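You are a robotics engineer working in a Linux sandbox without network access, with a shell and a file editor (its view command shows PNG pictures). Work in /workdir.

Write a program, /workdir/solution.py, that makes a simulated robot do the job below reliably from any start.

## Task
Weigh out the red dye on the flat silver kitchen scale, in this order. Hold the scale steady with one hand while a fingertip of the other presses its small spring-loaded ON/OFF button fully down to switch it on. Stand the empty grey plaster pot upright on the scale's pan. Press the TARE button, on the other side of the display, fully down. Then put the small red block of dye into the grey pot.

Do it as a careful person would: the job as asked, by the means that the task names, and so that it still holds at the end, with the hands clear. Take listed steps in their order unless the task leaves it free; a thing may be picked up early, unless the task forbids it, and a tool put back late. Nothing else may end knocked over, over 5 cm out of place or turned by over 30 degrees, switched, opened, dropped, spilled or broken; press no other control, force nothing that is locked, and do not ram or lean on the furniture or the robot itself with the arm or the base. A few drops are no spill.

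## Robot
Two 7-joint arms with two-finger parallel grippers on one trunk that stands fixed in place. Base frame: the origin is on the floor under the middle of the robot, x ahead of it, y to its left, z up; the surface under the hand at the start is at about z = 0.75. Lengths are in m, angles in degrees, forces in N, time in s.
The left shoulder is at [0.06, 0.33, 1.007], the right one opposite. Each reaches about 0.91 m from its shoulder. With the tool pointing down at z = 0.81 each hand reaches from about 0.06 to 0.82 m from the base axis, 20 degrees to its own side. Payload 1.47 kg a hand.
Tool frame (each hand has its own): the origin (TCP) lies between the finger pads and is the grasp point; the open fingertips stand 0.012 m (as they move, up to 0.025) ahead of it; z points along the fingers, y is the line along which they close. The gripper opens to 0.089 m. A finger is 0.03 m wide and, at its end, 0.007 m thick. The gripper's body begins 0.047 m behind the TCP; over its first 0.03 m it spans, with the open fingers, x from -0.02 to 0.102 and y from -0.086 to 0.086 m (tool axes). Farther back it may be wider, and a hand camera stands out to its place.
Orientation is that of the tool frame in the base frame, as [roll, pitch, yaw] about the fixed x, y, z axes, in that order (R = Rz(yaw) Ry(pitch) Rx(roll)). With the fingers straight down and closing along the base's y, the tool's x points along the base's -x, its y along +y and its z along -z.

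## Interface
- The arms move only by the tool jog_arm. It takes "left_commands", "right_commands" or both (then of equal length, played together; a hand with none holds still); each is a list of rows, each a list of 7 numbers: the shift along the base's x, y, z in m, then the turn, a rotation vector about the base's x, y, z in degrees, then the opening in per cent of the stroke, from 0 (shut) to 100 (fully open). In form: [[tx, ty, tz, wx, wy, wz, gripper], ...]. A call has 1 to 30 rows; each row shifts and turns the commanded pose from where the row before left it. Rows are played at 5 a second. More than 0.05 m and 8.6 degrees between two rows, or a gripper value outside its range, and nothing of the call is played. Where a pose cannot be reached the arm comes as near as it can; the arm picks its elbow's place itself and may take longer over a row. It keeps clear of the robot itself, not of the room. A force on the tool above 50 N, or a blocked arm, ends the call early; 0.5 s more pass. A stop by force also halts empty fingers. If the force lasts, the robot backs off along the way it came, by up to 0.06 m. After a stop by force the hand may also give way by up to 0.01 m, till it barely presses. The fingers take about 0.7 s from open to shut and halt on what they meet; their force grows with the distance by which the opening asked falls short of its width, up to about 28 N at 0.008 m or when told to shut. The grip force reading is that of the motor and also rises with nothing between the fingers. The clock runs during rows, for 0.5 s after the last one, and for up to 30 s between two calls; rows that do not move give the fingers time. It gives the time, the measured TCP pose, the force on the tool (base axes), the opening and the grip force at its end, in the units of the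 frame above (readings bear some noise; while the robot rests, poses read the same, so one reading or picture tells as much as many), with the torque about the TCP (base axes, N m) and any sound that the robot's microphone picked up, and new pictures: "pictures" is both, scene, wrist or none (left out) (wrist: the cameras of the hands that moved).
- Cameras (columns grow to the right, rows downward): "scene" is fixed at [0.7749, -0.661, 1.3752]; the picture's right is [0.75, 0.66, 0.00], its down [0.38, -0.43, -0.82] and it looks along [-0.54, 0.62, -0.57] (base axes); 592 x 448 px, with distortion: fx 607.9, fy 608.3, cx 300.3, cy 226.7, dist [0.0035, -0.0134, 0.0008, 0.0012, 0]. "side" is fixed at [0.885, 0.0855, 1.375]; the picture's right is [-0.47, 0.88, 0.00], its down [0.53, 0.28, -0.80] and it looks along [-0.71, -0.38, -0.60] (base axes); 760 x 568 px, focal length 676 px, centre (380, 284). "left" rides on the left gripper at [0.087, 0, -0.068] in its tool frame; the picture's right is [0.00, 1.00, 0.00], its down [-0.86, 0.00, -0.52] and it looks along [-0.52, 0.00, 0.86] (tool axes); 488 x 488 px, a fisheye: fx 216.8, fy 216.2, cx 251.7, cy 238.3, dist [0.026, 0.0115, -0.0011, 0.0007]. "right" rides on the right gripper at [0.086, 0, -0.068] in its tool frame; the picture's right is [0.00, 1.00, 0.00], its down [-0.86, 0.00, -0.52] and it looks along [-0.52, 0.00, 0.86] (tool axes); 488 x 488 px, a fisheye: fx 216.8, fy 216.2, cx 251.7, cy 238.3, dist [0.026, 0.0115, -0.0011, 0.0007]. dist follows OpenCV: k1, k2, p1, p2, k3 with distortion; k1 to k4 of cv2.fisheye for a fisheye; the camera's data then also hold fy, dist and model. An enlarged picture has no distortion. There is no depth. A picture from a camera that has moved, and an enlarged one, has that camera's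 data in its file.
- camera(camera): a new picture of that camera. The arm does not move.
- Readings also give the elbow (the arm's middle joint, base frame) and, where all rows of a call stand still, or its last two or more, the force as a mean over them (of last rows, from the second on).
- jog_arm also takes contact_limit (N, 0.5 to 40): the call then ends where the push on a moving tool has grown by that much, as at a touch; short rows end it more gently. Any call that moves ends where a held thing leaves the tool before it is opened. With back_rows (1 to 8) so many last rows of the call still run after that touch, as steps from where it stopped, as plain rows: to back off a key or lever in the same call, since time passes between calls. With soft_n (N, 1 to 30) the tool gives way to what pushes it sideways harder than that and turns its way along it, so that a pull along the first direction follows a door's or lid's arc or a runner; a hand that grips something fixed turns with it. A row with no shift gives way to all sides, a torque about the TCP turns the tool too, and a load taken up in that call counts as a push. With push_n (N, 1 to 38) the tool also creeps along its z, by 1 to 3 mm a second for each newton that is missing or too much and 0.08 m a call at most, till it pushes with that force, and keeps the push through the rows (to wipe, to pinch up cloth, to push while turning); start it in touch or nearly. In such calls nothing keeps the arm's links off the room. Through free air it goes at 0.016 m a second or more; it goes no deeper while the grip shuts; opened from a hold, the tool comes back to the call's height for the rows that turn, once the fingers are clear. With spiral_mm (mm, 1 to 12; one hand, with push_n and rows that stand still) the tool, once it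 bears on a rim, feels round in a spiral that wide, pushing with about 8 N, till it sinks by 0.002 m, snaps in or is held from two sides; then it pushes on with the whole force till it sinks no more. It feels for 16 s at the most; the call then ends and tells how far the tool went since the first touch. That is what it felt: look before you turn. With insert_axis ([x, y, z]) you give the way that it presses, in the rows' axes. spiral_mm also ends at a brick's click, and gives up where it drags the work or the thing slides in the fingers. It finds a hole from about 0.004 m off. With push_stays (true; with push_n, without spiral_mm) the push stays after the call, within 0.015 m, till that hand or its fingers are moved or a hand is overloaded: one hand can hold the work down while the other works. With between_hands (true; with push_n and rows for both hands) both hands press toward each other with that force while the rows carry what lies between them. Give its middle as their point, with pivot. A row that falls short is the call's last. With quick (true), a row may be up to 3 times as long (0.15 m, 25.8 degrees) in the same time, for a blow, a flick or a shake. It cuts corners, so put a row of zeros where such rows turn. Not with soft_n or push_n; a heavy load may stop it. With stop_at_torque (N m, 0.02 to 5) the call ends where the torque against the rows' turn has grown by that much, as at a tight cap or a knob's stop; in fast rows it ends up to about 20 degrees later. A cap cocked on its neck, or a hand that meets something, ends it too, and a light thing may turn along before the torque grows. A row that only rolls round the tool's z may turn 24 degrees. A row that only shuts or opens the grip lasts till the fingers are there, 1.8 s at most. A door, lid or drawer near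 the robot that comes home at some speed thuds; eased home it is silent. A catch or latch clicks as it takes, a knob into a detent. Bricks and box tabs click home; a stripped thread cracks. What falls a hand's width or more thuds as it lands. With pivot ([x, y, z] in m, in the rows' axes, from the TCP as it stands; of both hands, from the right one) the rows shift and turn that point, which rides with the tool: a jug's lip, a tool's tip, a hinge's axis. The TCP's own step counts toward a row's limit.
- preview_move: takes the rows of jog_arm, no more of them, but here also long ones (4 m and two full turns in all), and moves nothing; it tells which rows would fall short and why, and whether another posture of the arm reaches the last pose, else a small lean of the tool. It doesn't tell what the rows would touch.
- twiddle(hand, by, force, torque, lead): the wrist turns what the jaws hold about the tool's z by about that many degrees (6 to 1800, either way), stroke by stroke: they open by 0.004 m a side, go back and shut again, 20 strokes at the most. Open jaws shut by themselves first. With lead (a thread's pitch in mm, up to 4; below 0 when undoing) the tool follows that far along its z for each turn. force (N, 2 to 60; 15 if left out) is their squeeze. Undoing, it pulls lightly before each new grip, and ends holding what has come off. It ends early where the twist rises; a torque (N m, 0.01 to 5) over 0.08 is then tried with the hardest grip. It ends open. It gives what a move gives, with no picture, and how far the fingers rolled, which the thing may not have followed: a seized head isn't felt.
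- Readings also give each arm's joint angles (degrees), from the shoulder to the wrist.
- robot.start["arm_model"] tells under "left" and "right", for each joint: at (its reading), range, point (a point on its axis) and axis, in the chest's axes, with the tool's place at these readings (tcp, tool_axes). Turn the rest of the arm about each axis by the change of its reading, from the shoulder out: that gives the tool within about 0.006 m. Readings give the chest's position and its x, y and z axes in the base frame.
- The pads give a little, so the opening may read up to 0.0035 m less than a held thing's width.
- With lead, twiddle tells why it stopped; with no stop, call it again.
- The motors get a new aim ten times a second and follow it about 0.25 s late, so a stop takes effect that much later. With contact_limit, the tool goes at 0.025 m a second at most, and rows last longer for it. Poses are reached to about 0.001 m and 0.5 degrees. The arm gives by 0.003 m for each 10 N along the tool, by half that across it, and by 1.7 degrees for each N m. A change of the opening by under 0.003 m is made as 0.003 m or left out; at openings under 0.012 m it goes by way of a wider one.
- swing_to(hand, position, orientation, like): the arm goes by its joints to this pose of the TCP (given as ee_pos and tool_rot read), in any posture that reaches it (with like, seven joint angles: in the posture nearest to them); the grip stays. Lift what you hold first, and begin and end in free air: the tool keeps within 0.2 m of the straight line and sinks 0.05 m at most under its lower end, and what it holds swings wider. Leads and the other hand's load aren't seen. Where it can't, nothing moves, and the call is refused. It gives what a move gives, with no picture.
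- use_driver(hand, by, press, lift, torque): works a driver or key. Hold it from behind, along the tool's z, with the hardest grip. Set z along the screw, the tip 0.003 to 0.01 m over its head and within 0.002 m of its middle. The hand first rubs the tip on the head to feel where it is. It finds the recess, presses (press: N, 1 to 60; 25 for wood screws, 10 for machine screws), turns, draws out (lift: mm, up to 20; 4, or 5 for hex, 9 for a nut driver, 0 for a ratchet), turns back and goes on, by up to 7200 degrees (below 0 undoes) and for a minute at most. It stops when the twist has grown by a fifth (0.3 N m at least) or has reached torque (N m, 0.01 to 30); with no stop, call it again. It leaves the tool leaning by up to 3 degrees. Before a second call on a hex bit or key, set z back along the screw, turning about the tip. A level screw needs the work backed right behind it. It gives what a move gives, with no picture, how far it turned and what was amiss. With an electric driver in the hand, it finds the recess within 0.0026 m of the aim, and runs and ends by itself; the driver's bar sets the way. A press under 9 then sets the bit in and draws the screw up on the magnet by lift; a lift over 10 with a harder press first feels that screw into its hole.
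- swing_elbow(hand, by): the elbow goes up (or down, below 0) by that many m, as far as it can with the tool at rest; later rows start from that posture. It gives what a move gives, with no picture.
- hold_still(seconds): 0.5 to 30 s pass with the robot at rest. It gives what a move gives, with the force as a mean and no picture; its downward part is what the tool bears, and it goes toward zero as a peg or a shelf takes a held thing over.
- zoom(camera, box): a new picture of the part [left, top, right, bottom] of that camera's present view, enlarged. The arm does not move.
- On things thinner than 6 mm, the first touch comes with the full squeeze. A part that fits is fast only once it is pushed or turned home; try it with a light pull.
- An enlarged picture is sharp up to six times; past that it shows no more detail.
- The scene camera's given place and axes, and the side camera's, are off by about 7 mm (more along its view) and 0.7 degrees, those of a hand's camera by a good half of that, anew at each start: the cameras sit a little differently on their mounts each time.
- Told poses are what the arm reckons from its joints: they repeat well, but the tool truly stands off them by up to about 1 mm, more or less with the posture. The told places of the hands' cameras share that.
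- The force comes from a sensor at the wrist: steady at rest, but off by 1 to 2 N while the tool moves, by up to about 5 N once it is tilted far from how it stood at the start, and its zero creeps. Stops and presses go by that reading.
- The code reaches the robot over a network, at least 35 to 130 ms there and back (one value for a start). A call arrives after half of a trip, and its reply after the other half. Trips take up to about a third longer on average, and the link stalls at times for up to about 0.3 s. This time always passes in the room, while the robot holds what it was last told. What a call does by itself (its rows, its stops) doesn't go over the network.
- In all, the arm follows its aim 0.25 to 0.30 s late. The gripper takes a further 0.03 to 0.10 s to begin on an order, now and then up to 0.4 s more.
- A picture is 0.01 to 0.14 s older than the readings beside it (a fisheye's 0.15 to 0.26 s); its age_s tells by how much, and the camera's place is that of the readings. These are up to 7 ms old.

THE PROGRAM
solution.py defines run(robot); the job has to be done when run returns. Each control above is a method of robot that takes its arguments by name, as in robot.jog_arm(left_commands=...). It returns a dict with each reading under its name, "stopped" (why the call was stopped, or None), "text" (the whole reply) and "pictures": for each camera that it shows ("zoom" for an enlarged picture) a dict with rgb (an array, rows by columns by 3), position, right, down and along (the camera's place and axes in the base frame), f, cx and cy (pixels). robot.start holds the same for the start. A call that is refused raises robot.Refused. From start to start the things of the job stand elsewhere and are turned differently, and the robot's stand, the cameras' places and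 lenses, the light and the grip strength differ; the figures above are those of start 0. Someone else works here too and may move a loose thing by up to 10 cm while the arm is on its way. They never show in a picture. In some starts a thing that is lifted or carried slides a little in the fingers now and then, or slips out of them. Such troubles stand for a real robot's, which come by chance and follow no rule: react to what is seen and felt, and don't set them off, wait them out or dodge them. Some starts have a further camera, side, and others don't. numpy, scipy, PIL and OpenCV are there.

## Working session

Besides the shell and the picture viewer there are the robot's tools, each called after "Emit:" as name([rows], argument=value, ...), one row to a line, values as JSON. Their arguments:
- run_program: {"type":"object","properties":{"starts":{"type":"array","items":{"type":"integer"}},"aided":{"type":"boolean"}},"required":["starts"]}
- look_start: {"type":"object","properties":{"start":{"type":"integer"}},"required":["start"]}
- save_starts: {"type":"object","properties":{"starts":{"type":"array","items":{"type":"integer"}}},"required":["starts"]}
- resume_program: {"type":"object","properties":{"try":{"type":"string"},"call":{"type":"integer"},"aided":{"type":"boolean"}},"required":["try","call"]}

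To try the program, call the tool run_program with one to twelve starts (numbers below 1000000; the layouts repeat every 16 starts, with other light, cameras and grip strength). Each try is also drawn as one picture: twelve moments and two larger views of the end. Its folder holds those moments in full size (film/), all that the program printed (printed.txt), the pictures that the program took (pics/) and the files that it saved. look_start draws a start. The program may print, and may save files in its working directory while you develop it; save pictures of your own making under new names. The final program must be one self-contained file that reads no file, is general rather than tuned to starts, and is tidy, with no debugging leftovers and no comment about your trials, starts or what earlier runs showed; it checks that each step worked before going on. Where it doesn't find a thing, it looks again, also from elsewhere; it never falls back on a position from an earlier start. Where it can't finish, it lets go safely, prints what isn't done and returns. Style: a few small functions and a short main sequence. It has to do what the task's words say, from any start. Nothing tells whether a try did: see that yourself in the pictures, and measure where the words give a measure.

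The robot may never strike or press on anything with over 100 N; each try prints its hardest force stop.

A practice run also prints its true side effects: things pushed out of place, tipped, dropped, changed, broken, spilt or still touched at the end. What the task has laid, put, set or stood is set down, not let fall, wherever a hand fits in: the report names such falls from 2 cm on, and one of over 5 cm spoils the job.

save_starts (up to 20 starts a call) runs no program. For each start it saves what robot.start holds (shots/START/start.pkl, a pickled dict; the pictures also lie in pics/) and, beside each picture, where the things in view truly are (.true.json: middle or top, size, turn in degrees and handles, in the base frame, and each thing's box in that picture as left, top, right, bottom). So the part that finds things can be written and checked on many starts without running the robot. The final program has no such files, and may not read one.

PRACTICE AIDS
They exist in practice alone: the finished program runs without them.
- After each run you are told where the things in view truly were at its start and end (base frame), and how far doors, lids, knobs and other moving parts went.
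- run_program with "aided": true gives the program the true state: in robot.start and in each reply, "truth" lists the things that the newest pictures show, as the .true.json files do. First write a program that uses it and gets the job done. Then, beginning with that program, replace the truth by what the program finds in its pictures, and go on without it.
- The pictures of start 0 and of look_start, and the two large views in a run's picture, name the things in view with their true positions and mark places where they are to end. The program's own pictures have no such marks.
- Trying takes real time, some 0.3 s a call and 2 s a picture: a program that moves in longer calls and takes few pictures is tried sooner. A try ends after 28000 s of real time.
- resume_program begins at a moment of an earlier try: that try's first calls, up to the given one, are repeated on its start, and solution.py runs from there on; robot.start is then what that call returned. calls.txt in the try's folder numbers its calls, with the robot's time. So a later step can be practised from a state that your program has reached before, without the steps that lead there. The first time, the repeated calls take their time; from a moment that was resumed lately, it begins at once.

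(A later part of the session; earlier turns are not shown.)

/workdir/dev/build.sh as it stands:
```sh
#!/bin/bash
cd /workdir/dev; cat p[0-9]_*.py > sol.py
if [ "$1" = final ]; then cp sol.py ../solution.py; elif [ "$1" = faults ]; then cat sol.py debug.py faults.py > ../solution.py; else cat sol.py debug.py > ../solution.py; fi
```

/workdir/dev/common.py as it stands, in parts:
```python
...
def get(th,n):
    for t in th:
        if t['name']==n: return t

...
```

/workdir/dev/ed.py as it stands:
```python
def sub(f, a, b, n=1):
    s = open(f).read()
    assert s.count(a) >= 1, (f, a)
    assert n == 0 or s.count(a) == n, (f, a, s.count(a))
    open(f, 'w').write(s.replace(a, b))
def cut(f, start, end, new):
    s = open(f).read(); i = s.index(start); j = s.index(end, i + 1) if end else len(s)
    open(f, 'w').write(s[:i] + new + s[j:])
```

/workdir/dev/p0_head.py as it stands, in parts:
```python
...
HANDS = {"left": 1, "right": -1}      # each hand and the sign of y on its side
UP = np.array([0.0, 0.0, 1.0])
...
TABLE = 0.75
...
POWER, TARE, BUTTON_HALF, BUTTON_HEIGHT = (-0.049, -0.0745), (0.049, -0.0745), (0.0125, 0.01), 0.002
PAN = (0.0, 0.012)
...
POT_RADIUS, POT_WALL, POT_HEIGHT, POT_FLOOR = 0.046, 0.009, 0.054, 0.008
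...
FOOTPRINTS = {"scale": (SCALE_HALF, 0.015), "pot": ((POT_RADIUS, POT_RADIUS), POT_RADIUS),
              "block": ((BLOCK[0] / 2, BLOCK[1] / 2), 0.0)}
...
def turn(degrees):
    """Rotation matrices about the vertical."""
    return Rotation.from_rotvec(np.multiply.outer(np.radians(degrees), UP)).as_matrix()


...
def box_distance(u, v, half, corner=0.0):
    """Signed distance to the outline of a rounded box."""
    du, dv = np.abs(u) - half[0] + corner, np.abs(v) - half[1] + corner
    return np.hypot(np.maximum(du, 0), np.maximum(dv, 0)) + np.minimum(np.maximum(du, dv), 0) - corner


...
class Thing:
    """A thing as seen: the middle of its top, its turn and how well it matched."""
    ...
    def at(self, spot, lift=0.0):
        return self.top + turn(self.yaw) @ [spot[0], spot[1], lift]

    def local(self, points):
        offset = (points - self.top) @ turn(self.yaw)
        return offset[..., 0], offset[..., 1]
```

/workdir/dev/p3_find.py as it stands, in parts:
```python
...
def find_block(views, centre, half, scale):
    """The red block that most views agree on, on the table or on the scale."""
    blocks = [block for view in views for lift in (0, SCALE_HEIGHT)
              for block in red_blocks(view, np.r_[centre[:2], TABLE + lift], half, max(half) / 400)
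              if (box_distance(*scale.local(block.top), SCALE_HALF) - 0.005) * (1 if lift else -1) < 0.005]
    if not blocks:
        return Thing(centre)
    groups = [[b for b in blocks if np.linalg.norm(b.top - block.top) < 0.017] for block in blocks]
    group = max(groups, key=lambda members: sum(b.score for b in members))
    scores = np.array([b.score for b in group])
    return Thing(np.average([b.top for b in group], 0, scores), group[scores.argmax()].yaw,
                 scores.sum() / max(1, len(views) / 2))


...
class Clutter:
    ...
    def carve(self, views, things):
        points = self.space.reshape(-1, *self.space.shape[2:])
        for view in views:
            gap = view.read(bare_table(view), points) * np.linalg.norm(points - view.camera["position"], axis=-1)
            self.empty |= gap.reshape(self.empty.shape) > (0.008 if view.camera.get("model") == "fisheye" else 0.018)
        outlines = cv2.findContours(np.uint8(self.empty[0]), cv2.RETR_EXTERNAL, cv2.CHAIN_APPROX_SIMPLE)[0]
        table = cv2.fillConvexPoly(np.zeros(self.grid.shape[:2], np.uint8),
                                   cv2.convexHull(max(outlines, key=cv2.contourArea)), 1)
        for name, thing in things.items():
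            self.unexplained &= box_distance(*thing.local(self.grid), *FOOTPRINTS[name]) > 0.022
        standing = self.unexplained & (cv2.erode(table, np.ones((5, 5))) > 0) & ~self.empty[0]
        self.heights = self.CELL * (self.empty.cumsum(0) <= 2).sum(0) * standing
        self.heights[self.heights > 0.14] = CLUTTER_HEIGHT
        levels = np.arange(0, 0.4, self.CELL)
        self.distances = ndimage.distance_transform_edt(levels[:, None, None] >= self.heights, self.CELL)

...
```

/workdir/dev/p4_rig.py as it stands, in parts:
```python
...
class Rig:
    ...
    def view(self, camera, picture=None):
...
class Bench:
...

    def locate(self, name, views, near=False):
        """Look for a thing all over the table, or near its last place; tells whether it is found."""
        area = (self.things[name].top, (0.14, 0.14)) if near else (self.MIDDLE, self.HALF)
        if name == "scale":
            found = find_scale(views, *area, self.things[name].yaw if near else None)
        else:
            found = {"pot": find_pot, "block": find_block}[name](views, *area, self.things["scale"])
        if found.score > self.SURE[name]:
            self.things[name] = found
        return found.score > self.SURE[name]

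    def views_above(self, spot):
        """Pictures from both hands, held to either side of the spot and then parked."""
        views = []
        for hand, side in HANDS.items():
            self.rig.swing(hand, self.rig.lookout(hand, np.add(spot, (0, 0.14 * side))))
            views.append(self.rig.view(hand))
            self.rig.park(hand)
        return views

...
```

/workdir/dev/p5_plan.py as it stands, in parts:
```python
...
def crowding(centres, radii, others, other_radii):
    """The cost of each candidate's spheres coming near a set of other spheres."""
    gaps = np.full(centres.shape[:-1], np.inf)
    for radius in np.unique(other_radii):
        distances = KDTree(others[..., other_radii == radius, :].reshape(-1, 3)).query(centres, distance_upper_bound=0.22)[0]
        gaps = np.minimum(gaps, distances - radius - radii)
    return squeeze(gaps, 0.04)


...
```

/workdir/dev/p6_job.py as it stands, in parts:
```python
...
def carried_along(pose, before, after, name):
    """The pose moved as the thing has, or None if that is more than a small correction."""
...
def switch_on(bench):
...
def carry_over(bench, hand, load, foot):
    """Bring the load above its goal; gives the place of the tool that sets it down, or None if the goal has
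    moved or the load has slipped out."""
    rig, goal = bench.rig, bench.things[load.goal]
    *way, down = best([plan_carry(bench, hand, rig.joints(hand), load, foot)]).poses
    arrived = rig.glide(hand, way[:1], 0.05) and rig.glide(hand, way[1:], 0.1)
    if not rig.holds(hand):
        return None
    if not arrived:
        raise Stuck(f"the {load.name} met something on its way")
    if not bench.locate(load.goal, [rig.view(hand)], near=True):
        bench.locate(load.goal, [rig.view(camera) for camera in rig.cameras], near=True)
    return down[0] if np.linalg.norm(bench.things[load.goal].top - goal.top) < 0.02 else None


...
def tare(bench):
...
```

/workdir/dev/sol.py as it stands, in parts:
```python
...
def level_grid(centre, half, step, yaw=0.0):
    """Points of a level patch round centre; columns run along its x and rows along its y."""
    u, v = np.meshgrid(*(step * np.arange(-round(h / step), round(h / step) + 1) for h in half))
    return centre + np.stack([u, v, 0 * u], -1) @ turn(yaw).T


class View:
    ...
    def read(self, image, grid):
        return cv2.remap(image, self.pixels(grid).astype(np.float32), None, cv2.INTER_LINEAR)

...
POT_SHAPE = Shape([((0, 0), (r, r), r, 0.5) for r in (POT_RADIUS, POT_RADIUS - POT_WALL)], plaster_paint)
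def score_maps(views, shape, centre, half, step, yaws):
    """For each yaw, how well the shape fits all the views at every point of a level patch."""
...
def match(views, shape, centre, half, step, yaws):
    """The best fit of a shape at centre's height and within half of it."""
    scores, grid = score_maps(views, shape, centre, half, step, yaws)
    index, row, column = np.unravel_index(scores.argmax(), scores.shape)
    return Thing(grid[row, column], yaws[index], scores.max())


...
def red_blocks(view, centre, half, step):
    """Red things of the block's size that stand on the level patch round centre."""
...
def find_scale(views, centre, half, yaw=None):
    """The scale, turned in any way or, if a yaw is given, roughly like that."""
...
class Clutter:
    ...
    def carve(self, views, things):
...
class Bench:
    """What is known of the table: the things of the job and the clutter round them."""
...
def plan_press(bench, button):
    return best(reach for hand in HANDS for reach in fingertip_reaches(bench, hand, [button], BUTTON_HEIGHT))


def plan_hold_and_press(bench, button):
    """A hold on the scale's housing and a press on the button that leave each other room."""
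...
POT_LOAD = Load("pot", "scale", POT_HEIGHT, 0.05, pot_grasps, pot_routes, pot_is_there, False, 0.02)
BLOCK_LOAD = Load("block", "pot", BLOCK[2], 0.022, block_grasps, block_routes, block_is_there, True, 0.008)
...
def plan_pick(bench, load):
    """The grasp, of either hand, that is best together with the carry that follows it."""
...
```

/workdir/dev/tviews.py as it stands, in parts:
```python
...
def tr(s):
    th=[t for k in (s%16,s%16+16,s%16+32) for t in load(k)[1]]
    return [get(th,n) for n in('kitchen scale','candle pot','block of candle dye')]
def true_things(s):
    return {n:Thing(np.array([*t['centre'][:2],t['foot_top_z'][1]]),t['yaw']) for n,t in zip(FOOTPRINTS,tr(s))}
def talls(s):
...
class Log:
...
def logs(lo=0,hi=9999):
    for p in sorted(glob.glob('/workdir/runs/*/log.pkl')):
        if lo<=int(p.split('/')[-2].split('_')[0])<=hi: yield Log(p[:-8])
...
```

View /workdir/dev/a.png

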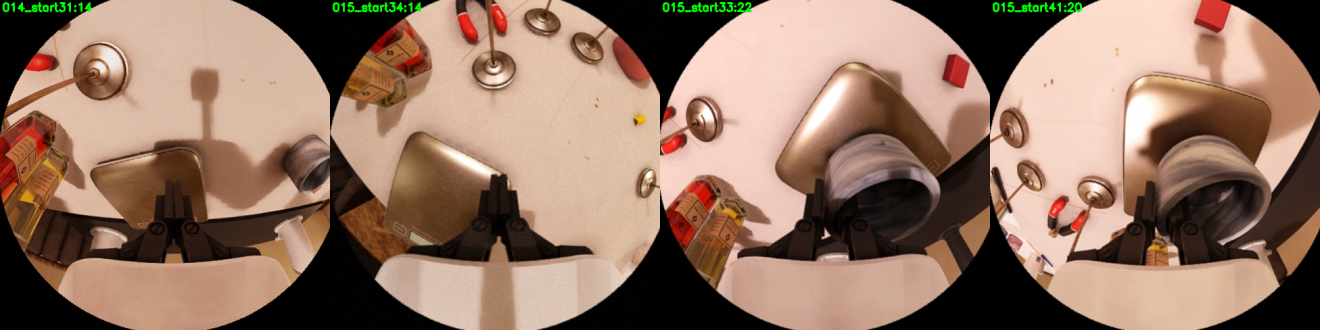

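```bash
cd /workdir/dev; cat > /tmp/e6.py <<'EOF'
from ed import *
cut('p4_rig.py', '    def locate(self', '    def views_above', '''    def locate(self, name, views, near=False):
        """Look for a thing all over the table, or near its last place; tells whether it is found.
        A partly hidden thing fits less well, which will do where it only confirms the last place."""
        last = self.things.get(name)
        area = (last.top, (0.14, 0.14)) if near else (self.MIDDLE, self.HALF)
        if name == "scale":
            found = find_scale(views, *area, last.yaw if near else None)
        else:
            found = {"pot": find_pot, "block": find_block}[name](views, *area, self.things["scale"])
        confirms = near and np.linalg.norm(found.top - last.top) < 0.02
        sure = found.score > self.SURE[name] * (0.6 if confirms else 1)
        if sure:
            self.things[name] = found
        return sure

''')
sub('p6_job.py', '.top - goal.top) < 0.02 else None', '.top - goal.top) < 0.025 else None')
EOF
PYTHONPATH=. python3 /tmp/e6.py; ./build.sh; cat > t17.py <<'EOF'
# runner-up scores of the wide searches in the surveys
from tviews import *
import sys
for L in logs(int(sys.argv[1]),int(sys.argv[2])):
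    out=[]
    sc=None
    for name,idx,area,top,yaw,score in L.L['locate'][:4]:
        if name=='scale': sc=Thing(top,yaw); continue
        views=[L.view(i) for i in idx]
        if name=='pot':
            best=0
            for lift in (0,0.009,0.018):
                m,g=score_maps(views,POT_SHAPE,np.r_[area[0][:2],TABLE+lift+POT_HEIGHT],area[1],0.003,[0])
                m=m[0]*(np.linalg.norm((g-top)[...,:2],axis=-1)>0.04)
                if m.max()>best: best=m.max(); at=g.reshape(-1,3)[m.argmax()]
            fine=match(views,POT_SHAPE,np.r_[at[:2],TABLE+POT_HEIGHT],(0.02,0.02),0.001,[0])
            rough=match(views,POT_SHAPE,top,(0.02,0.02),0.003,[0])
            out.append('pot %.2f rough %.2f | 2nd rough %.2f fine %.2f %s'%(score,rough.score,best,fine.score,at[:2]))
        else:
            blocks=[b for v in views for b in red_blocks(v,np.r_[area[0][:2],TABLE],area[1],max(area[1])/400) if np.linalg.norm(b.top-top)>0.035]
            s=[sum(b.score for b in blocks if np.linalg.norm(b.top-k.top)<0.017)/(len(views)/2) for k in blocks]
            out.append('block %.2f 2nd %.2f'%(score,max(s,default=0)))
    print(L.name,*out)
EOF
python3 t17.py 13 15
```

```text
013_start14 pot 0.91 rough 1.05 | 2nd rough 0.61 fine 0.44 [ 0.747 -0.063] block 1.04 2nd 0.19
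013_start16 pot 0.90 rough 1.04 | 2nd rough 0.65 fine 0.45 [ 0.741 -0.057] block 1.58 2nd 0.53
013_start20 pot 0.93 rough 1.03 | 2nd rough 0.59 fine 0.44 [ 0.75  -0.009] block 1.47 2nd 0.14
013_start51 pot 0.87 rough 1.06 | 2nd rough 0.49 fine 0.38 [ 0.753 -0.012] block 1.17 2nd 0.12
013_start53 pot 0.81 rough 0.97 | 2nd rough 0.53 fine 0.20 [ 0.465 -0.402] block 1.65 2nd 0.13
013_start57 pot 0.79 rough 0.96 | 2nd rough 0.56 fine 0.40 [ 0.747 -0.012] block 1.62 2nd 0.40
014_start23 pot 0.86 rough 1.05 | 2nd rough 0.63 fine 0.48 [ 0.744 -0.012] block 1.58 2nd 0.09
014_start26 pot 0.78 rough 0.95 | 2nd rough 0.50 fine 0.37 [0.747 0.045] block 1.52 2nd 0.16
014_start27 pot 0.86 rough 1.06 | 2nd rough 0.55 fine 0.38 [0.798 0.042] block 1.36 2nd 0.22
014_start28 pot 0.86 rough 1.03 | 2nd rough 0.63 fine 0.45 [0.744 0.042] block 1.37 2nd 0.38
014_start29 pot 0.90 rough 1.05 | 2nd rough 0.57 fine 0.40 [ 0.75  -0.057] block 1.58 2nd 0.17
014_start31 pot 0.82 rough 1.00 | 2nd rough 0.59 fine 0.43 [0.75  0.039] block 1.31 2nd 0.11
015_start33 pot 0.83 rough 0.98 | 2nd rough 0.53 fine 0.39 [0.75  0.039] block 1.29 2nd 0.12
015_start34 pot 0.78 rough 0.95 | 2nd rough 0.33 fine 0.14 [ 0.771 -0.3  ] block 1.43 2nd 0.00
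015_start36 pot 0.85 rough 1.01 | 2nd rough 0.60 fine 0.47 [ 0.747 -0.006] block 0.78 2nd 0.12
015_start37 pot 0.77 rough 0.96 | 2nd rough 0.67 fine 0.48 [ 0.75  -0.006] block 1.27 2nd 0.13
015_start38 pot 0.91 rough 1.02 | 2nd rough 0.64 fine 0.46 [ 0.747 -0.006] block 1.58 2nd 0.24
015_start39 pot 0.86 rough 1.03 | 2nd rough 0.64 fine 0.46 [ 0.744 -0.009] block 1.35 2nd 0.21
015_start40 pot 0.87 rough 1.05 | 2nd rough 0.64 fine 0.46 [ 0.744 -0.06 ] block 1.65 2nd 0.18
015_start41 pot 0.76 rough 0.91 | 2nd rough 0.55 fine 0.40 [ 0.75  -0.003] block 1.52 2nd 0.14
015_start42 pot 0.90 rough 1.06 | 2nd rough 0.61 fine 0.45 [0.747 0.042] block 1.32 2nd 0.12
015_start43 pot 0.77 rough 0.95 | 2nd rough 0.56 fine 0.41 [0.795 0.042] block 1.16 2nd 0.16
015_start44 pot 0.83 rough 1.00 | 2nd rough 0.55 fine 0.42 [0.75  0.045] block 1.34 2nd 0.13
015_start45 pot 0.77 rough 0.93 | 2nd rough 0.62 fine 0.43 [ 0.744 -0.057] block 1.57 2nd 0.21
```

```bash
cd /workdir/dev; cat > t18.py <<'EOF'
from tviews import *
import sys
for n in sys.argv[1:]:
    L=Log('/workdir/runs/'+n)
    name,idx,area,top,yaw,score=[x for x in L.L['locate'] if x[0]=='block'][0]
    print(n,top)
    for i in idx:
        v=L.view(i); g=level_grid(top-0.008*UP,(0.005,0.005),0.001)
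        print('  ',i,L.L['views'][i]['camera'],'valid %.1f'%v.read(v.valid,g).mean(),v.read(v.tones,g).mean((0,1)),[(np.round(b.top[:2],3).tolist(),round(float(b.score),2)) for b in red_blocks(v,np.r_[area[0][:2],TABLE],area[1],max(area[1])/400)])
EOF
python3 t18.py 015_start36 013_start16
```

```text
015_start36 [ 0.32  -0.313  0.766]
   4 scene valid 1.0 [-0.839 -0.488  0.001] [([0.303, -0.309], 0.9)]
   5 right valid 1.0 [-1.316 -1.087  0.065] [([0.454, 0.278], 0.56), ([0.32, -0.315], 0.9)]
   6 left valid 1.0 [-1.312 -1.061  0.023] [([0.794, -0.062], 0.39), ([0.32, -0.312], 0.77)]
   7 side valid 0.0 [-1.052 -0.84   0.069] [([0.532, 0.443], 0.25), ([0.457, 0.261], 0.31)]
   8 scene valid 1.0 [-0.823 -0.472 -0.017] [([0.303, -0.308], 0.92)]
   9 right valid 1.0 [-1.275 -1.076  0.073] [([0.32, -0.316], 0.84)]
   10 left valid 0.0 [-1.024 -0.731 -0.033] [([0.541, 0.239], 0.25), ([0.752, -0.097], 0.24), ([0.795, -0.094], 0.3)]
   11 side valid 0.0 [-0.01   0.03   0.025] [([0.531, 0.441], 0.23)]
   12 left valid 1.0 [-1.232 -0.996  0.008] [([0.448, 0.256], 0.27), ([0.32, -0.305], 0.5)]
   13 right valid 1.0 [-1.664 -1.329  0.041] [([0.32, -0.313], 0.87)]
013_start16 [ 0.28  -0.082  0.766]
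   4 scene valid 1.0 [-1.997 -1.352 -0.068] [([0.435, 0.225], 0.29), ([0.28, -0.079], 0.9)]
   5 right valid 1.0 [-2.094 -1.437 -0.054] [([0.454, 0.224], 0.49), ([0.801, 0.015], 0.27), ([0.283, -0.089], 0.9)]
   6 left valid 1.0 [-1.927 -1.346 -0.043] [([0.591, 0.166], 0.32), ([0.282, -0.079], 0.87), ([0.796, -0.105], 0.43)]
   7 side valid 1.0 [-2.073 -1.439 -0.054] [([0.442, 0.226], 0.52), ([0.273, -0.084], 0.89)]
   8 scene valid 1.0 [-1.537 -1.331 -0.012] [([0.434, 0.226], 0.29), ([0.28, -0.08], 0.86)]
   9 right valid 1.0 [-1.457 -1.195  0.022] [([0.794, 0.03], 0.47), ([0.28, -0.08], 0.69)]
   10 left valid 1.0 [-1.007 -0.844 -0.069] [([0.545, 0.183], 0.21), ([0.591, 0.156], 0.2), ([0.283, -0.079], 0.31), ([0.8, -0.16], 0.57)]
   11 side valid 1.0 [-1.132 -0.96   0.021] [([0.441, 0.226], 0.51), ([0.272, -0.085], 0.88)]
   12 left valid 1.0 [-1.967 -1.249 -0.126] [([0.447, 0.23], 0.57), ([0.285, -0.081], 0.83)]
   13 right valid 1.0 [-1.436 -1.236  0.01 ] [([0.282, -0.081], 0.78)]
```

```bash
cd /workdir/dev; cat > /tmp/e7.py <<'EOF'
from ed import *
sub('p3_find.py', 'sum(b.score for b in members)', 'sum(b.score ** 2 for b in members)')
sub('p3_find.py', 'block.top) < 0.017]', 'block.top) < 0.02]')
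EOF
PYTHONPATH=. python3 /tmp/e7.py; ./build.sh; cat t7.py; cat > t19.py <<'EOF'
# where things were moved to by the other person
from tviews import *
for L in logs(7,99):
    if L.name.startswith('014'): continue
    for n in ('kitchen scale','candle pot','block of candle dye'):
        prev=None
        for v in L.L['views']:
            t=v['truth'].get(n)
            if not t or t['foot_top_z'][0]>0.753: continue
            if prev is None: first=t
            prev=t
        if prev and np.linalg.norm(np.subtract(prev['centre'],first['centre']))>0.01:
            print(L.name,n,first['centre'][:2],np.round(np.subtract(prev['centre'],first['centre'])[:2],3),prev['yaw']-first['yaw'])
EOF
python3 t19.py
```

```text
from tviews import *
import sys
for s in map(int,sys.argv[1:]):
    d,_=load(s); rig=mkrig(d); b=Bench(rig); b.things=true_things(s)
    V=[v for k in (s,s+16,s+32) for v in start_views(load(k)[0]).values()]
    b.clutter.carve(V,b.things); rig.state=dict(d)
    for h in HANDS: rig.state[h+'_joint angles']=np.degrees(rig.parks[h])
    print('==',s)
    def T(n,f):
        t=time.time()
        try: r=f(); print('  ',n,*[rs(x) for x in (r if isinstance(r,tuple) else [r])],'%.1fs'%(time.time()-t))
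        except Stuck as e: print('  ',n,'STUCK',e)
    T('pair',lambda:plan_hold_and_press(b,POWER)); T('pot',lambda:plan_pick(b,POT_LOAD))
    b.things['pot']=Thing(b.things['scale'].at(PAN,POT_HEIGHT))
    T('tare',lambda:plan_press(b,TARE)); T('block',lambda:plan_pick(b,BLOCK_LOAD))
print(np.degrees(list(rig.parks.values())))
007_start0 candle pot [0.262, -0.328] [0.075 0.004] 3.0
009_start5 kitchen scale [0.387, 0.063] [-0.033  0.053] -2.0
009_start7 block of candle dye [0.389, -0.189] [ 0.019 -0.058] -11.0
011_start19 kitchen scale [0.327, 0.091] [ 0.001 -0.054] -1.0
012_start25 candle pot [0.303, -0.303] [ 0.074 -0.003] 4.0
013_start53 kitchen scale [0.387, 0.063] [ 0.001 -0.052] 1.0
015_start33 candle pot [0.32, -0.247] [0.087 0.025] -4.0
015_start36 candle pot [0.25, -0.159] [ 0.077 -0.059] 3.0
015_start38 candle pot [0.256, -0.286] [0.083 0.044] 1.0
015_start40 candle pot [0.275, -0.3] [0.089 0.015] -2.0
015_start44 candle pot [0.421, -0.206] [0.326 0.247] 118.0
```

```bash
cd /workdir/dev; cat > t20.py <<'EOF'
# planner feasibility when a thing has been moved by 5-10 cm to a free place
import os; os.environ['OMP_NUM_THREADS']='1'; os.environ['OPENBLAS_NUM_THREADS']='1'
from tviews import *
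import sys, copy
par=int(sys.argv[1]); seen=set(); rng=np.random.default_rng(par)
for L in logs(11,15):
    k=L.start%16
    if k in seen or k%2!=par: continue
    seen.add(k)
    idx,th,_=L.L['carve'][0]; b=Bench(L.rig); base={n:Thing(*t) for n,t in th.items()}
    b.things=dict(base); b.clutter.carve([L.view(i) for i in idx],b.things)
    L.rig.state=dict(L.L['start'])
    for h in HANDS: L.rig.state[h+'_joint angles']=np.degrees(L.rig.parks[h])
    C=b.clutter; edge=C.grid[C.empty[0]&(np.abs(C.grid[...,1])<0.3)][:,0]; edge=np.percentile(edge,1)
    for name,cnt in (('scale',4),('pot',4),('block',4)):
        done=0
        for _ in range(200):
            a=rng.uniform(0,360); d=rng.uniform(0.05,0.1)*turn(a)[:,0]
            t=Thing(base[name].top+d,base[name].yaw+rng.uniform(-8,8))
            inside=box_distance(*t.local(C.grid),*FOOTPRINTS[name])<0.0
            if (C.heights[inside]>0.01).sum()>3 or t.top[0]<edge+(0.05 if name=='scale' else 0.02): continue
            if any((box_distance(*o.local(C.grid),*FOOTPRINTS[n])<0.008)[inside].any() for n,o in base.items() if n!=name): continue
            b.things=dict(base); b.things[name]=t; out=[]
            def T(n,f):
                try: r=f(); out.append('%s %.1f'%(n,sum(x.cost for x in (r if isinstance(r,tuple) else [r]))))
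                except Stuck as e: out.append(n+' STUCK')
            if name=='scale': T('pair',lambda:plan_hold_and_press(b,POWER))
            if name!='block': T('pot',lambda:plan_pick(b,POT_LOAD))
            b.things['pot']=Thing(b.things['scale'].at(PAN,POT_HEIGHT))
            if name=='scale': T('tare',lambda:plan_press(b,TARE))
            if name!='pot': T('block',lambda:plan_pick(b,BLOCK_LOAD))
            print(k,name,d[:2],*out,flush=True); done+=1
            if done==cnt: break
EOF
(python3 t20.py 0 > /tmp/mc0.txt 2>&1 &) ; timeout 570 python3 t20.py 1 > /tmp/mc1.txt 2>&1; wc -l /tmp/mc?.txt; cat /tmp/mc?.txt | grep -E "STUCK| [4-9]\.[0-9]( |$)| [1-9][0-9]\.[0-9]|Error"
```

```text
  53 /tmp/mc0.txt
  96 /tmp/mc1.txt
 149 total
12 pot [0.085 0.015] pot 17.2
14 pot [ 0.066 -0.062] pot 13.3
6 scale [-0.008 -0.054] pair 0.1 pot 0.4 tare 0.2 block 5.4
6 scale [-0.03  -0.058] pair 0.0 pot 0.4 tare 0.1 block 9.5
2 scale [0.066 0.033] pair 7.3 pot 1.1 tare 0.2 block 1.6
2 scale [ 0.077 -0.034] pair 5.2 pot 1.2 tare 0.4 block 1.6
11 scale [-0.054  0.016] pair 0.0 pot 0.6 tare 0.0 block 6.0
11 block [ 0.056 -0.013] block 6.0
1 pot [-0.052 -0.025] pot 6.7
3 scale [-0.013  0.053] pair 11.3 pot 0.0 tare 0.4 block 0.0
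3 pot [ 0.049 -0.044] pot 7.5
5 scale [-0.007  0.064] pair 12.5 pot 0.1 tare 1.0 block 0.3
```

```bash
cd /workdir/dev; ./build.sh final; awk 'length>115{print FILENAME": "FNR": "length}' ../solution.py; python3 -m pyflakes ../solution.py 2>&1 | head; python3 - <<'EOF'
import re,collections
s=open('/workdir/solution.py').read()
c=collections.Counter(re.findall(r'[A-Za-z_]\w*',s))
names=re.findall(r'^\s*(?:def|class) (\w+)',s,re.M)+re.findall(r'\b[A-Z][A-Z_]{2,}\b',s)
print([n for n in set(names) if c[n]<2])
EOF
sed -n 24,240p p6_job.py; cat /tmp/mc0.txt | grep -c . ; grep STUCK /tmp/mc0.txt
```

```text
../solution.py: 425: 117
../solution.py: 654: 125
python3.13: No module named pyflakes
['MORPH_BLACKHAT', 'MORPH_CLOSE', 'CHAIN_APPROX_NONE', 'CHAIN_APPROX_SIMPLE', 'INTER_LINEAR']
        return None
    return carried_along((reach.tcp, reach.rot), before, bench.things[name], name)


def come_close(rig, hand, pose):
    """Stop just short of the pose; tells whether the way there was free."""
    tcp, rot = pose
    short = tcp - 0.005 * rot[:, 2]
    return rig.glide(hand, [(short + 0.045 * UP, rot)], 0.08) and not rig.feel(hand, short)


def hold_down(rig, hand, pose):
    """Lay the fingertips on the scale and keep them pushing; tells whether the push is felt."""
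    if come_close(rig, hand, pose) and rig.feel(hand, pose[0] + 0.01 * pose[1][:, 2], CREEP):
        rig.push(hand, HOLD_N, push_stays=True)
        return rig.bears_down(hand, HOLD_N)
    return False


def press(rig, hand, pose):
    """Press a button, lightly at first, and let it go; tells whether it clicked and took the full push."""
    pressed = False
    if come_close(rig, hand, pose):
        sounds = rig.push(hand, TOUCH_N + 1) + rig.push(hand, PRESS_N)
        pressed = "click" in sounds and rig.bears_down(hand, PRESS_N)
    rig.withdraw(hand)
    return pressed


def display_agrees(bench, hand, expected, otherwise):
    """Whether some camera reads the display as expected; otherwise stands unless two read it wrong."""
    wrong = 0
    for width in bench.display_readings(hand):
        if expected(width):
            return True
        wrong += 1
    return otherwise and wrong < 2


def switch_on(bench):
    rig, scale = bench.rig, bench.things["scale"]
    for hand in HANDS:
        rig.park(hand)
    hold, finger = plan_hold_and_press(bench, POWER)
    pose, clicked = aim(bench, hold, "scale", scale), None
    if pose and hold_down(rig, hold.hand, pose):
        come_above(bench, finger)
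        bench.locate("scale", [rig.view(finger.hand)], near=True)
        pose = carried_along((finger.tcp, finger.rot), scale, bench.things["scale"], "scale")
        if pose and rig.bears_down(hold.hand, HOLD_N):
            clicked = press(rig, finger.hand, pose)
        rig.park(finger.hand)
    rig.withdraw(hold.hand)
    return clicked is not None and display_agrees(bench, hold.hand, lambda width: width > 0.015, clicked)


def pick_up(bench, load):
    """Grasp the load; gives the hand that holds it, or None."""
    rig = bench.rig
    grasp = plan_pick(bench, load)
    hand = grasp.hand
    rig.park(other(hand))
    pose = aim(bench, grasp, load.name, bench.things[load.name])
    if not pose:
        return None
    rig.glide(hand, [(pose[0] + 0.05 * UP, pose[1])], 0.08)
    rig.feel(hand, pose[0])
    if rig.pose(hand)[0][2] - pose[0][2] < 0.006 and load.is_there(rig.view(hand), bench.things[load.name]):
        rig.grip(hand, 0.0)
        if rig.holds(hand):
            return hand
        rig.grip(hand, grasp.opening)
    rig.withdraw(hand)
    bench.look_again(load.name, hand)
    return None


def carry_over(bench, hand, load, foot):
    """Bring the load above its goal; gives the place of the tool that sets it down, or None if the goal has
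    moved or the load has slipped out."""
    rig, goal = bench.rig, bench.things[load.goal]
    *way, down = best([plan_carry(bench, hand, rig.joints(hand), load, foot)]).poses
    arrived = rig.glide(hand, way[:1], 0.05) and rig.glide(hand, way[1:], 0.1)
    if not rig.holds(hand):
        return None
    if not arrived:
        raise Stuck(f"the {load.name} met something on its way")
    if not bench.locate(load.goal, [rig.view(hand)], near=True):
        bench.locate(load.goal, [rig.view(camera) for camera in rig.cameras], near=True)
    return down[0] if np.linalg.norm(bench.things[load.goal].top - goal.top) < 0.025 else None


def lower(rig, hand, tcp):
    """Go down until the load bears on something; gives how far short of tcp that is."""
    if not rig.feel(hand, tcp + 0.015 * UP, 0.015):
        rig.feel(hand, tcp - 0.01 * UP, CREEP)
    return rig.pose(hand)[0][2] - tcp[2]


def let_go(rig, hand, slack):
    if rig.width(hand) > SHUT:
        rig.grip(hand, rig.width(hand) + slack)
    rig.rise(hand, 0.05)
    rig.withdraw(hand)


def transfer(bench, load):
    """Pick the load up and set it down at its goal, unless it slips out; gives the hand that had it."""
    rig, hand = bench.rig, pick_up(bench, load)
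    if not hand:
        return None
    foot = foot_in_hand(bench, load, *rig.pose(hand))
    for _ in range(ATTEMPTS):
        down = carry_over(bench, hand, load, foot)
        if (down is not None and lower(rig, hand, down) < load.height + 0.008) or not rig.holds(hand):
            tcp, rot = rig.pose(hand)
            bench.things[load.name] = Thing(tcp + rot @ foot + load.height * UP)
            let_go(rig, hand, load.slack)
            return hand
    raise Stuck(f"the {load.name} cannot be set down")


def pot_on_pan(bench, hand, margin):
    """Look at the scale and the pot from above: whether the pot stands that near the pan's middle."""
    bench.rig.withdraw(hand)
    bench.look_again("scale", hand)
    bench.look_again("pot", hand)
    return np.linalg.norm((bench.things["pot"].top - bench.things["scale"].at(PAN))[:2]) < margin


def stand_pot(bench):
    hand = transfer(bench, POT_LOAD)
    return hand and pot_on_pan(bench, hand, 0.018)


def pot_stayed(bench, hand):
    """Whether the pot is still on the pan; if not, it is stood there again."""
    if pot_on_pan(bench, hand, 0.028):
        return True
    persist(bench, stand_pot)
    return False


def tare(bench):
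    rig = bench.rig
    finger = plan_press(bench, TARE)
    rig.park(other(finger.hand))
    pose = aim(bench, finger, "scale", bench.things["scale"])
    clicked = pose and press(rig, finger.hand, pose)
    return (pot_stayed(bench, finger.hand) and pose
            and display_agrees(bench, finger.hand, lambda width: 0.015 < width < 0.03, clicked))


def add_dye(bench):
    hand = transfer(bench, BLOCK_LOAD)
    if not hand:
        return False
    bench.look_again("pot", hand)
    if not dye_is_inside(bench.rig.view(hand), bench.things["pot"]):
        bench.look_again("block", hand)
        return False
    pot_stayed(bench, hand)
    return True


STEPS = [("switch the scale on", switch_on), ("stand the pot on the pan", stand_pot),
         ("press TARE", tare), ("put the dye into the pot", add_dye)]


def persist(bench, step):
    """Repeat a step until its own check passes."""
    looked_closer = False
    for _ in range(2 * ATTEMPTS):
        try:
            if step(bench):
                return
        except NoWay:
            if looked_closer:
                raise
            hands_clear(bench.rig)
            bench.look_closer()
            looked_closer = True
        for hand in HANDS:
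            bench.rig.withdraw(hand)
    raise Stuck("it failed every time")


def hands_clear(rig):
    """Set down whatever is still held and take both hands away."""
    for hand in sorted(HANDS, key=lambda name: -rig.pose(name)[0][2]):
        if rig.holds(hand):
            lower(rig, hand, np.r_[rig.pose(hand)[0][:2], TABLE + FINGERTIP + 0.008])
            let_go(rig, hand, 0.012)
        rig.park(hand)


def run(robot):
    rig = Rig(robot)
    bench, steps = Bench(rig), list(STEPS)
    try:
        bench.survey(list(FOOTPRINTS), [rig.view(*shot) for shot in robot.start["pictures"].items()])
        while steps:
            persist(bench, steps[0][1])
            steps.pop(0)
    except (Stuck, robot.Refused) as trouble:
        print(f"Not done: {', '.join(name for name, _ in steps)} ({trouble}).")
    try:
        hands_clear(rig)
    except (Stuck, robot.Refused) as trouble:
        print(f"Not done: park the hands ({trouble}).")
57
```

```bash
cd /workdir/dev; cat > /tmp/e8.py <<'EOF'
from ed import *
sub('p6_job.py', '''        bench.locate("scale", [rig.view(finger.hand)], near=True)
        pose = carried_along((finger.tcp, finger.rot), scale, bench.things["scale"], "scale")
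''', '''        seen = bench.locate("scale", [rig.view(finger.hand)], near=True)
        pose = seen and carried_along((finger.tcp, finger.rot), scale, bench.things["scale"], "scale")
''')
sub('p5_plan.py', '''        distances = KDTree(others[..., other_radii == radius, :].reshape(-1, 3)).query(centres, distance_upper_bound=0.22)[0]
        gaps = np.minimum(gaps, distances - radius - radii)
''', '''        tree = KDTree(others[..., other_radii == radius, :].reshape(-1, 3))
        gaps = np.minimum(gaps, tree.query(centres, distance_upper_bound=0.22)[0] - radius - radii)
''')
sub('p3_find.py', '''            self.empty |= gap.reshape(self.empty.shape) > (0.008 if view.camera.get("model") == "fisheye" else 0.018)
''', '''            margin = 0.008 if view.camera.get("model") == "fisheye" else 0.018
            self.empty |= gap.reshape(self.empty.shape) > margin
''')
sub('p6_job.py', '''    """Bring the load above its goal; gives the place of the tool that sets it down, or None if the goal has
    moved or the load has slipped out."""''', '''    """Bring the load above its goal; gives the place of the tool that sets it down, or None if
    the goal has moved or the load has slipped out."""''')
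sub('p6_job.py', '''def switch_on(bench):
''', '''def switch_on(bench):
    """One hand holds the scale down behind its pan while the other presses ON/OFF."""
''')
sub('p6_job.py', '''def tare(bench):
''', '''def tare(bench):
    """Press TARE, after which the display shows a single figure again."""
''')
EOF
PYTHONPATH=. python3 /tmp/e8.py; ./build.sh final; python3 -c "import sol"; grep -n -B3 -A2 "^# ------" ../solution.py | cat -A | cut -c1-70 | head -60; grep -n -B4 "^def camera_error" ../solution.py | cut -c1-60; wc -l ../solution.py; cat /tmp/mc0.txt | grep -E "STUCK| [1-9][0-9]\.[0-9]|Error"
```

```text
67-        return offset[..., 0], offset[..., 1]$
68-$
69-$
70:# ---------------------------------------------------------------- 
71-$
72-# Spheres that cover the robot: the hand's in the tool frame as x, 
--$
172-        return np.concatenate(centres, 1), np.r_[hand[:, 3], forea
173-$
174-$
175:# ----------------------------------------------------------------
176-$
177-def level_grid(centre, half, step, yaw=0.0):$
--$
440-        return ndimage.map_coordinates(self.distances, cells, orde
441-$
442-$
443:# ----------------------------------------------------------------
444-$
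445-class Rig:$
--$
638-                    yield width$
639-$
640-$
641:# ----------------------------------------------------------------
642-$
643-WORST_COST = 20$
--$
861-    return best(options)$
862-$
863-$
864:# ----------------------------------------------------------------
865-$
866-def come_above(bench, reach):$
300-    index, row, column = np.unravel_index(scores.argmax(
301-    return Thing(grid[row, column], yaws[index], scores.
302-
303-
304:def camera_error(view, tcp, rot, width):
1098 ../solution.py
12 pot [0.085 0.015] pot 17.2
14 pot [ 0.066 -0.062] pot 13.3
```

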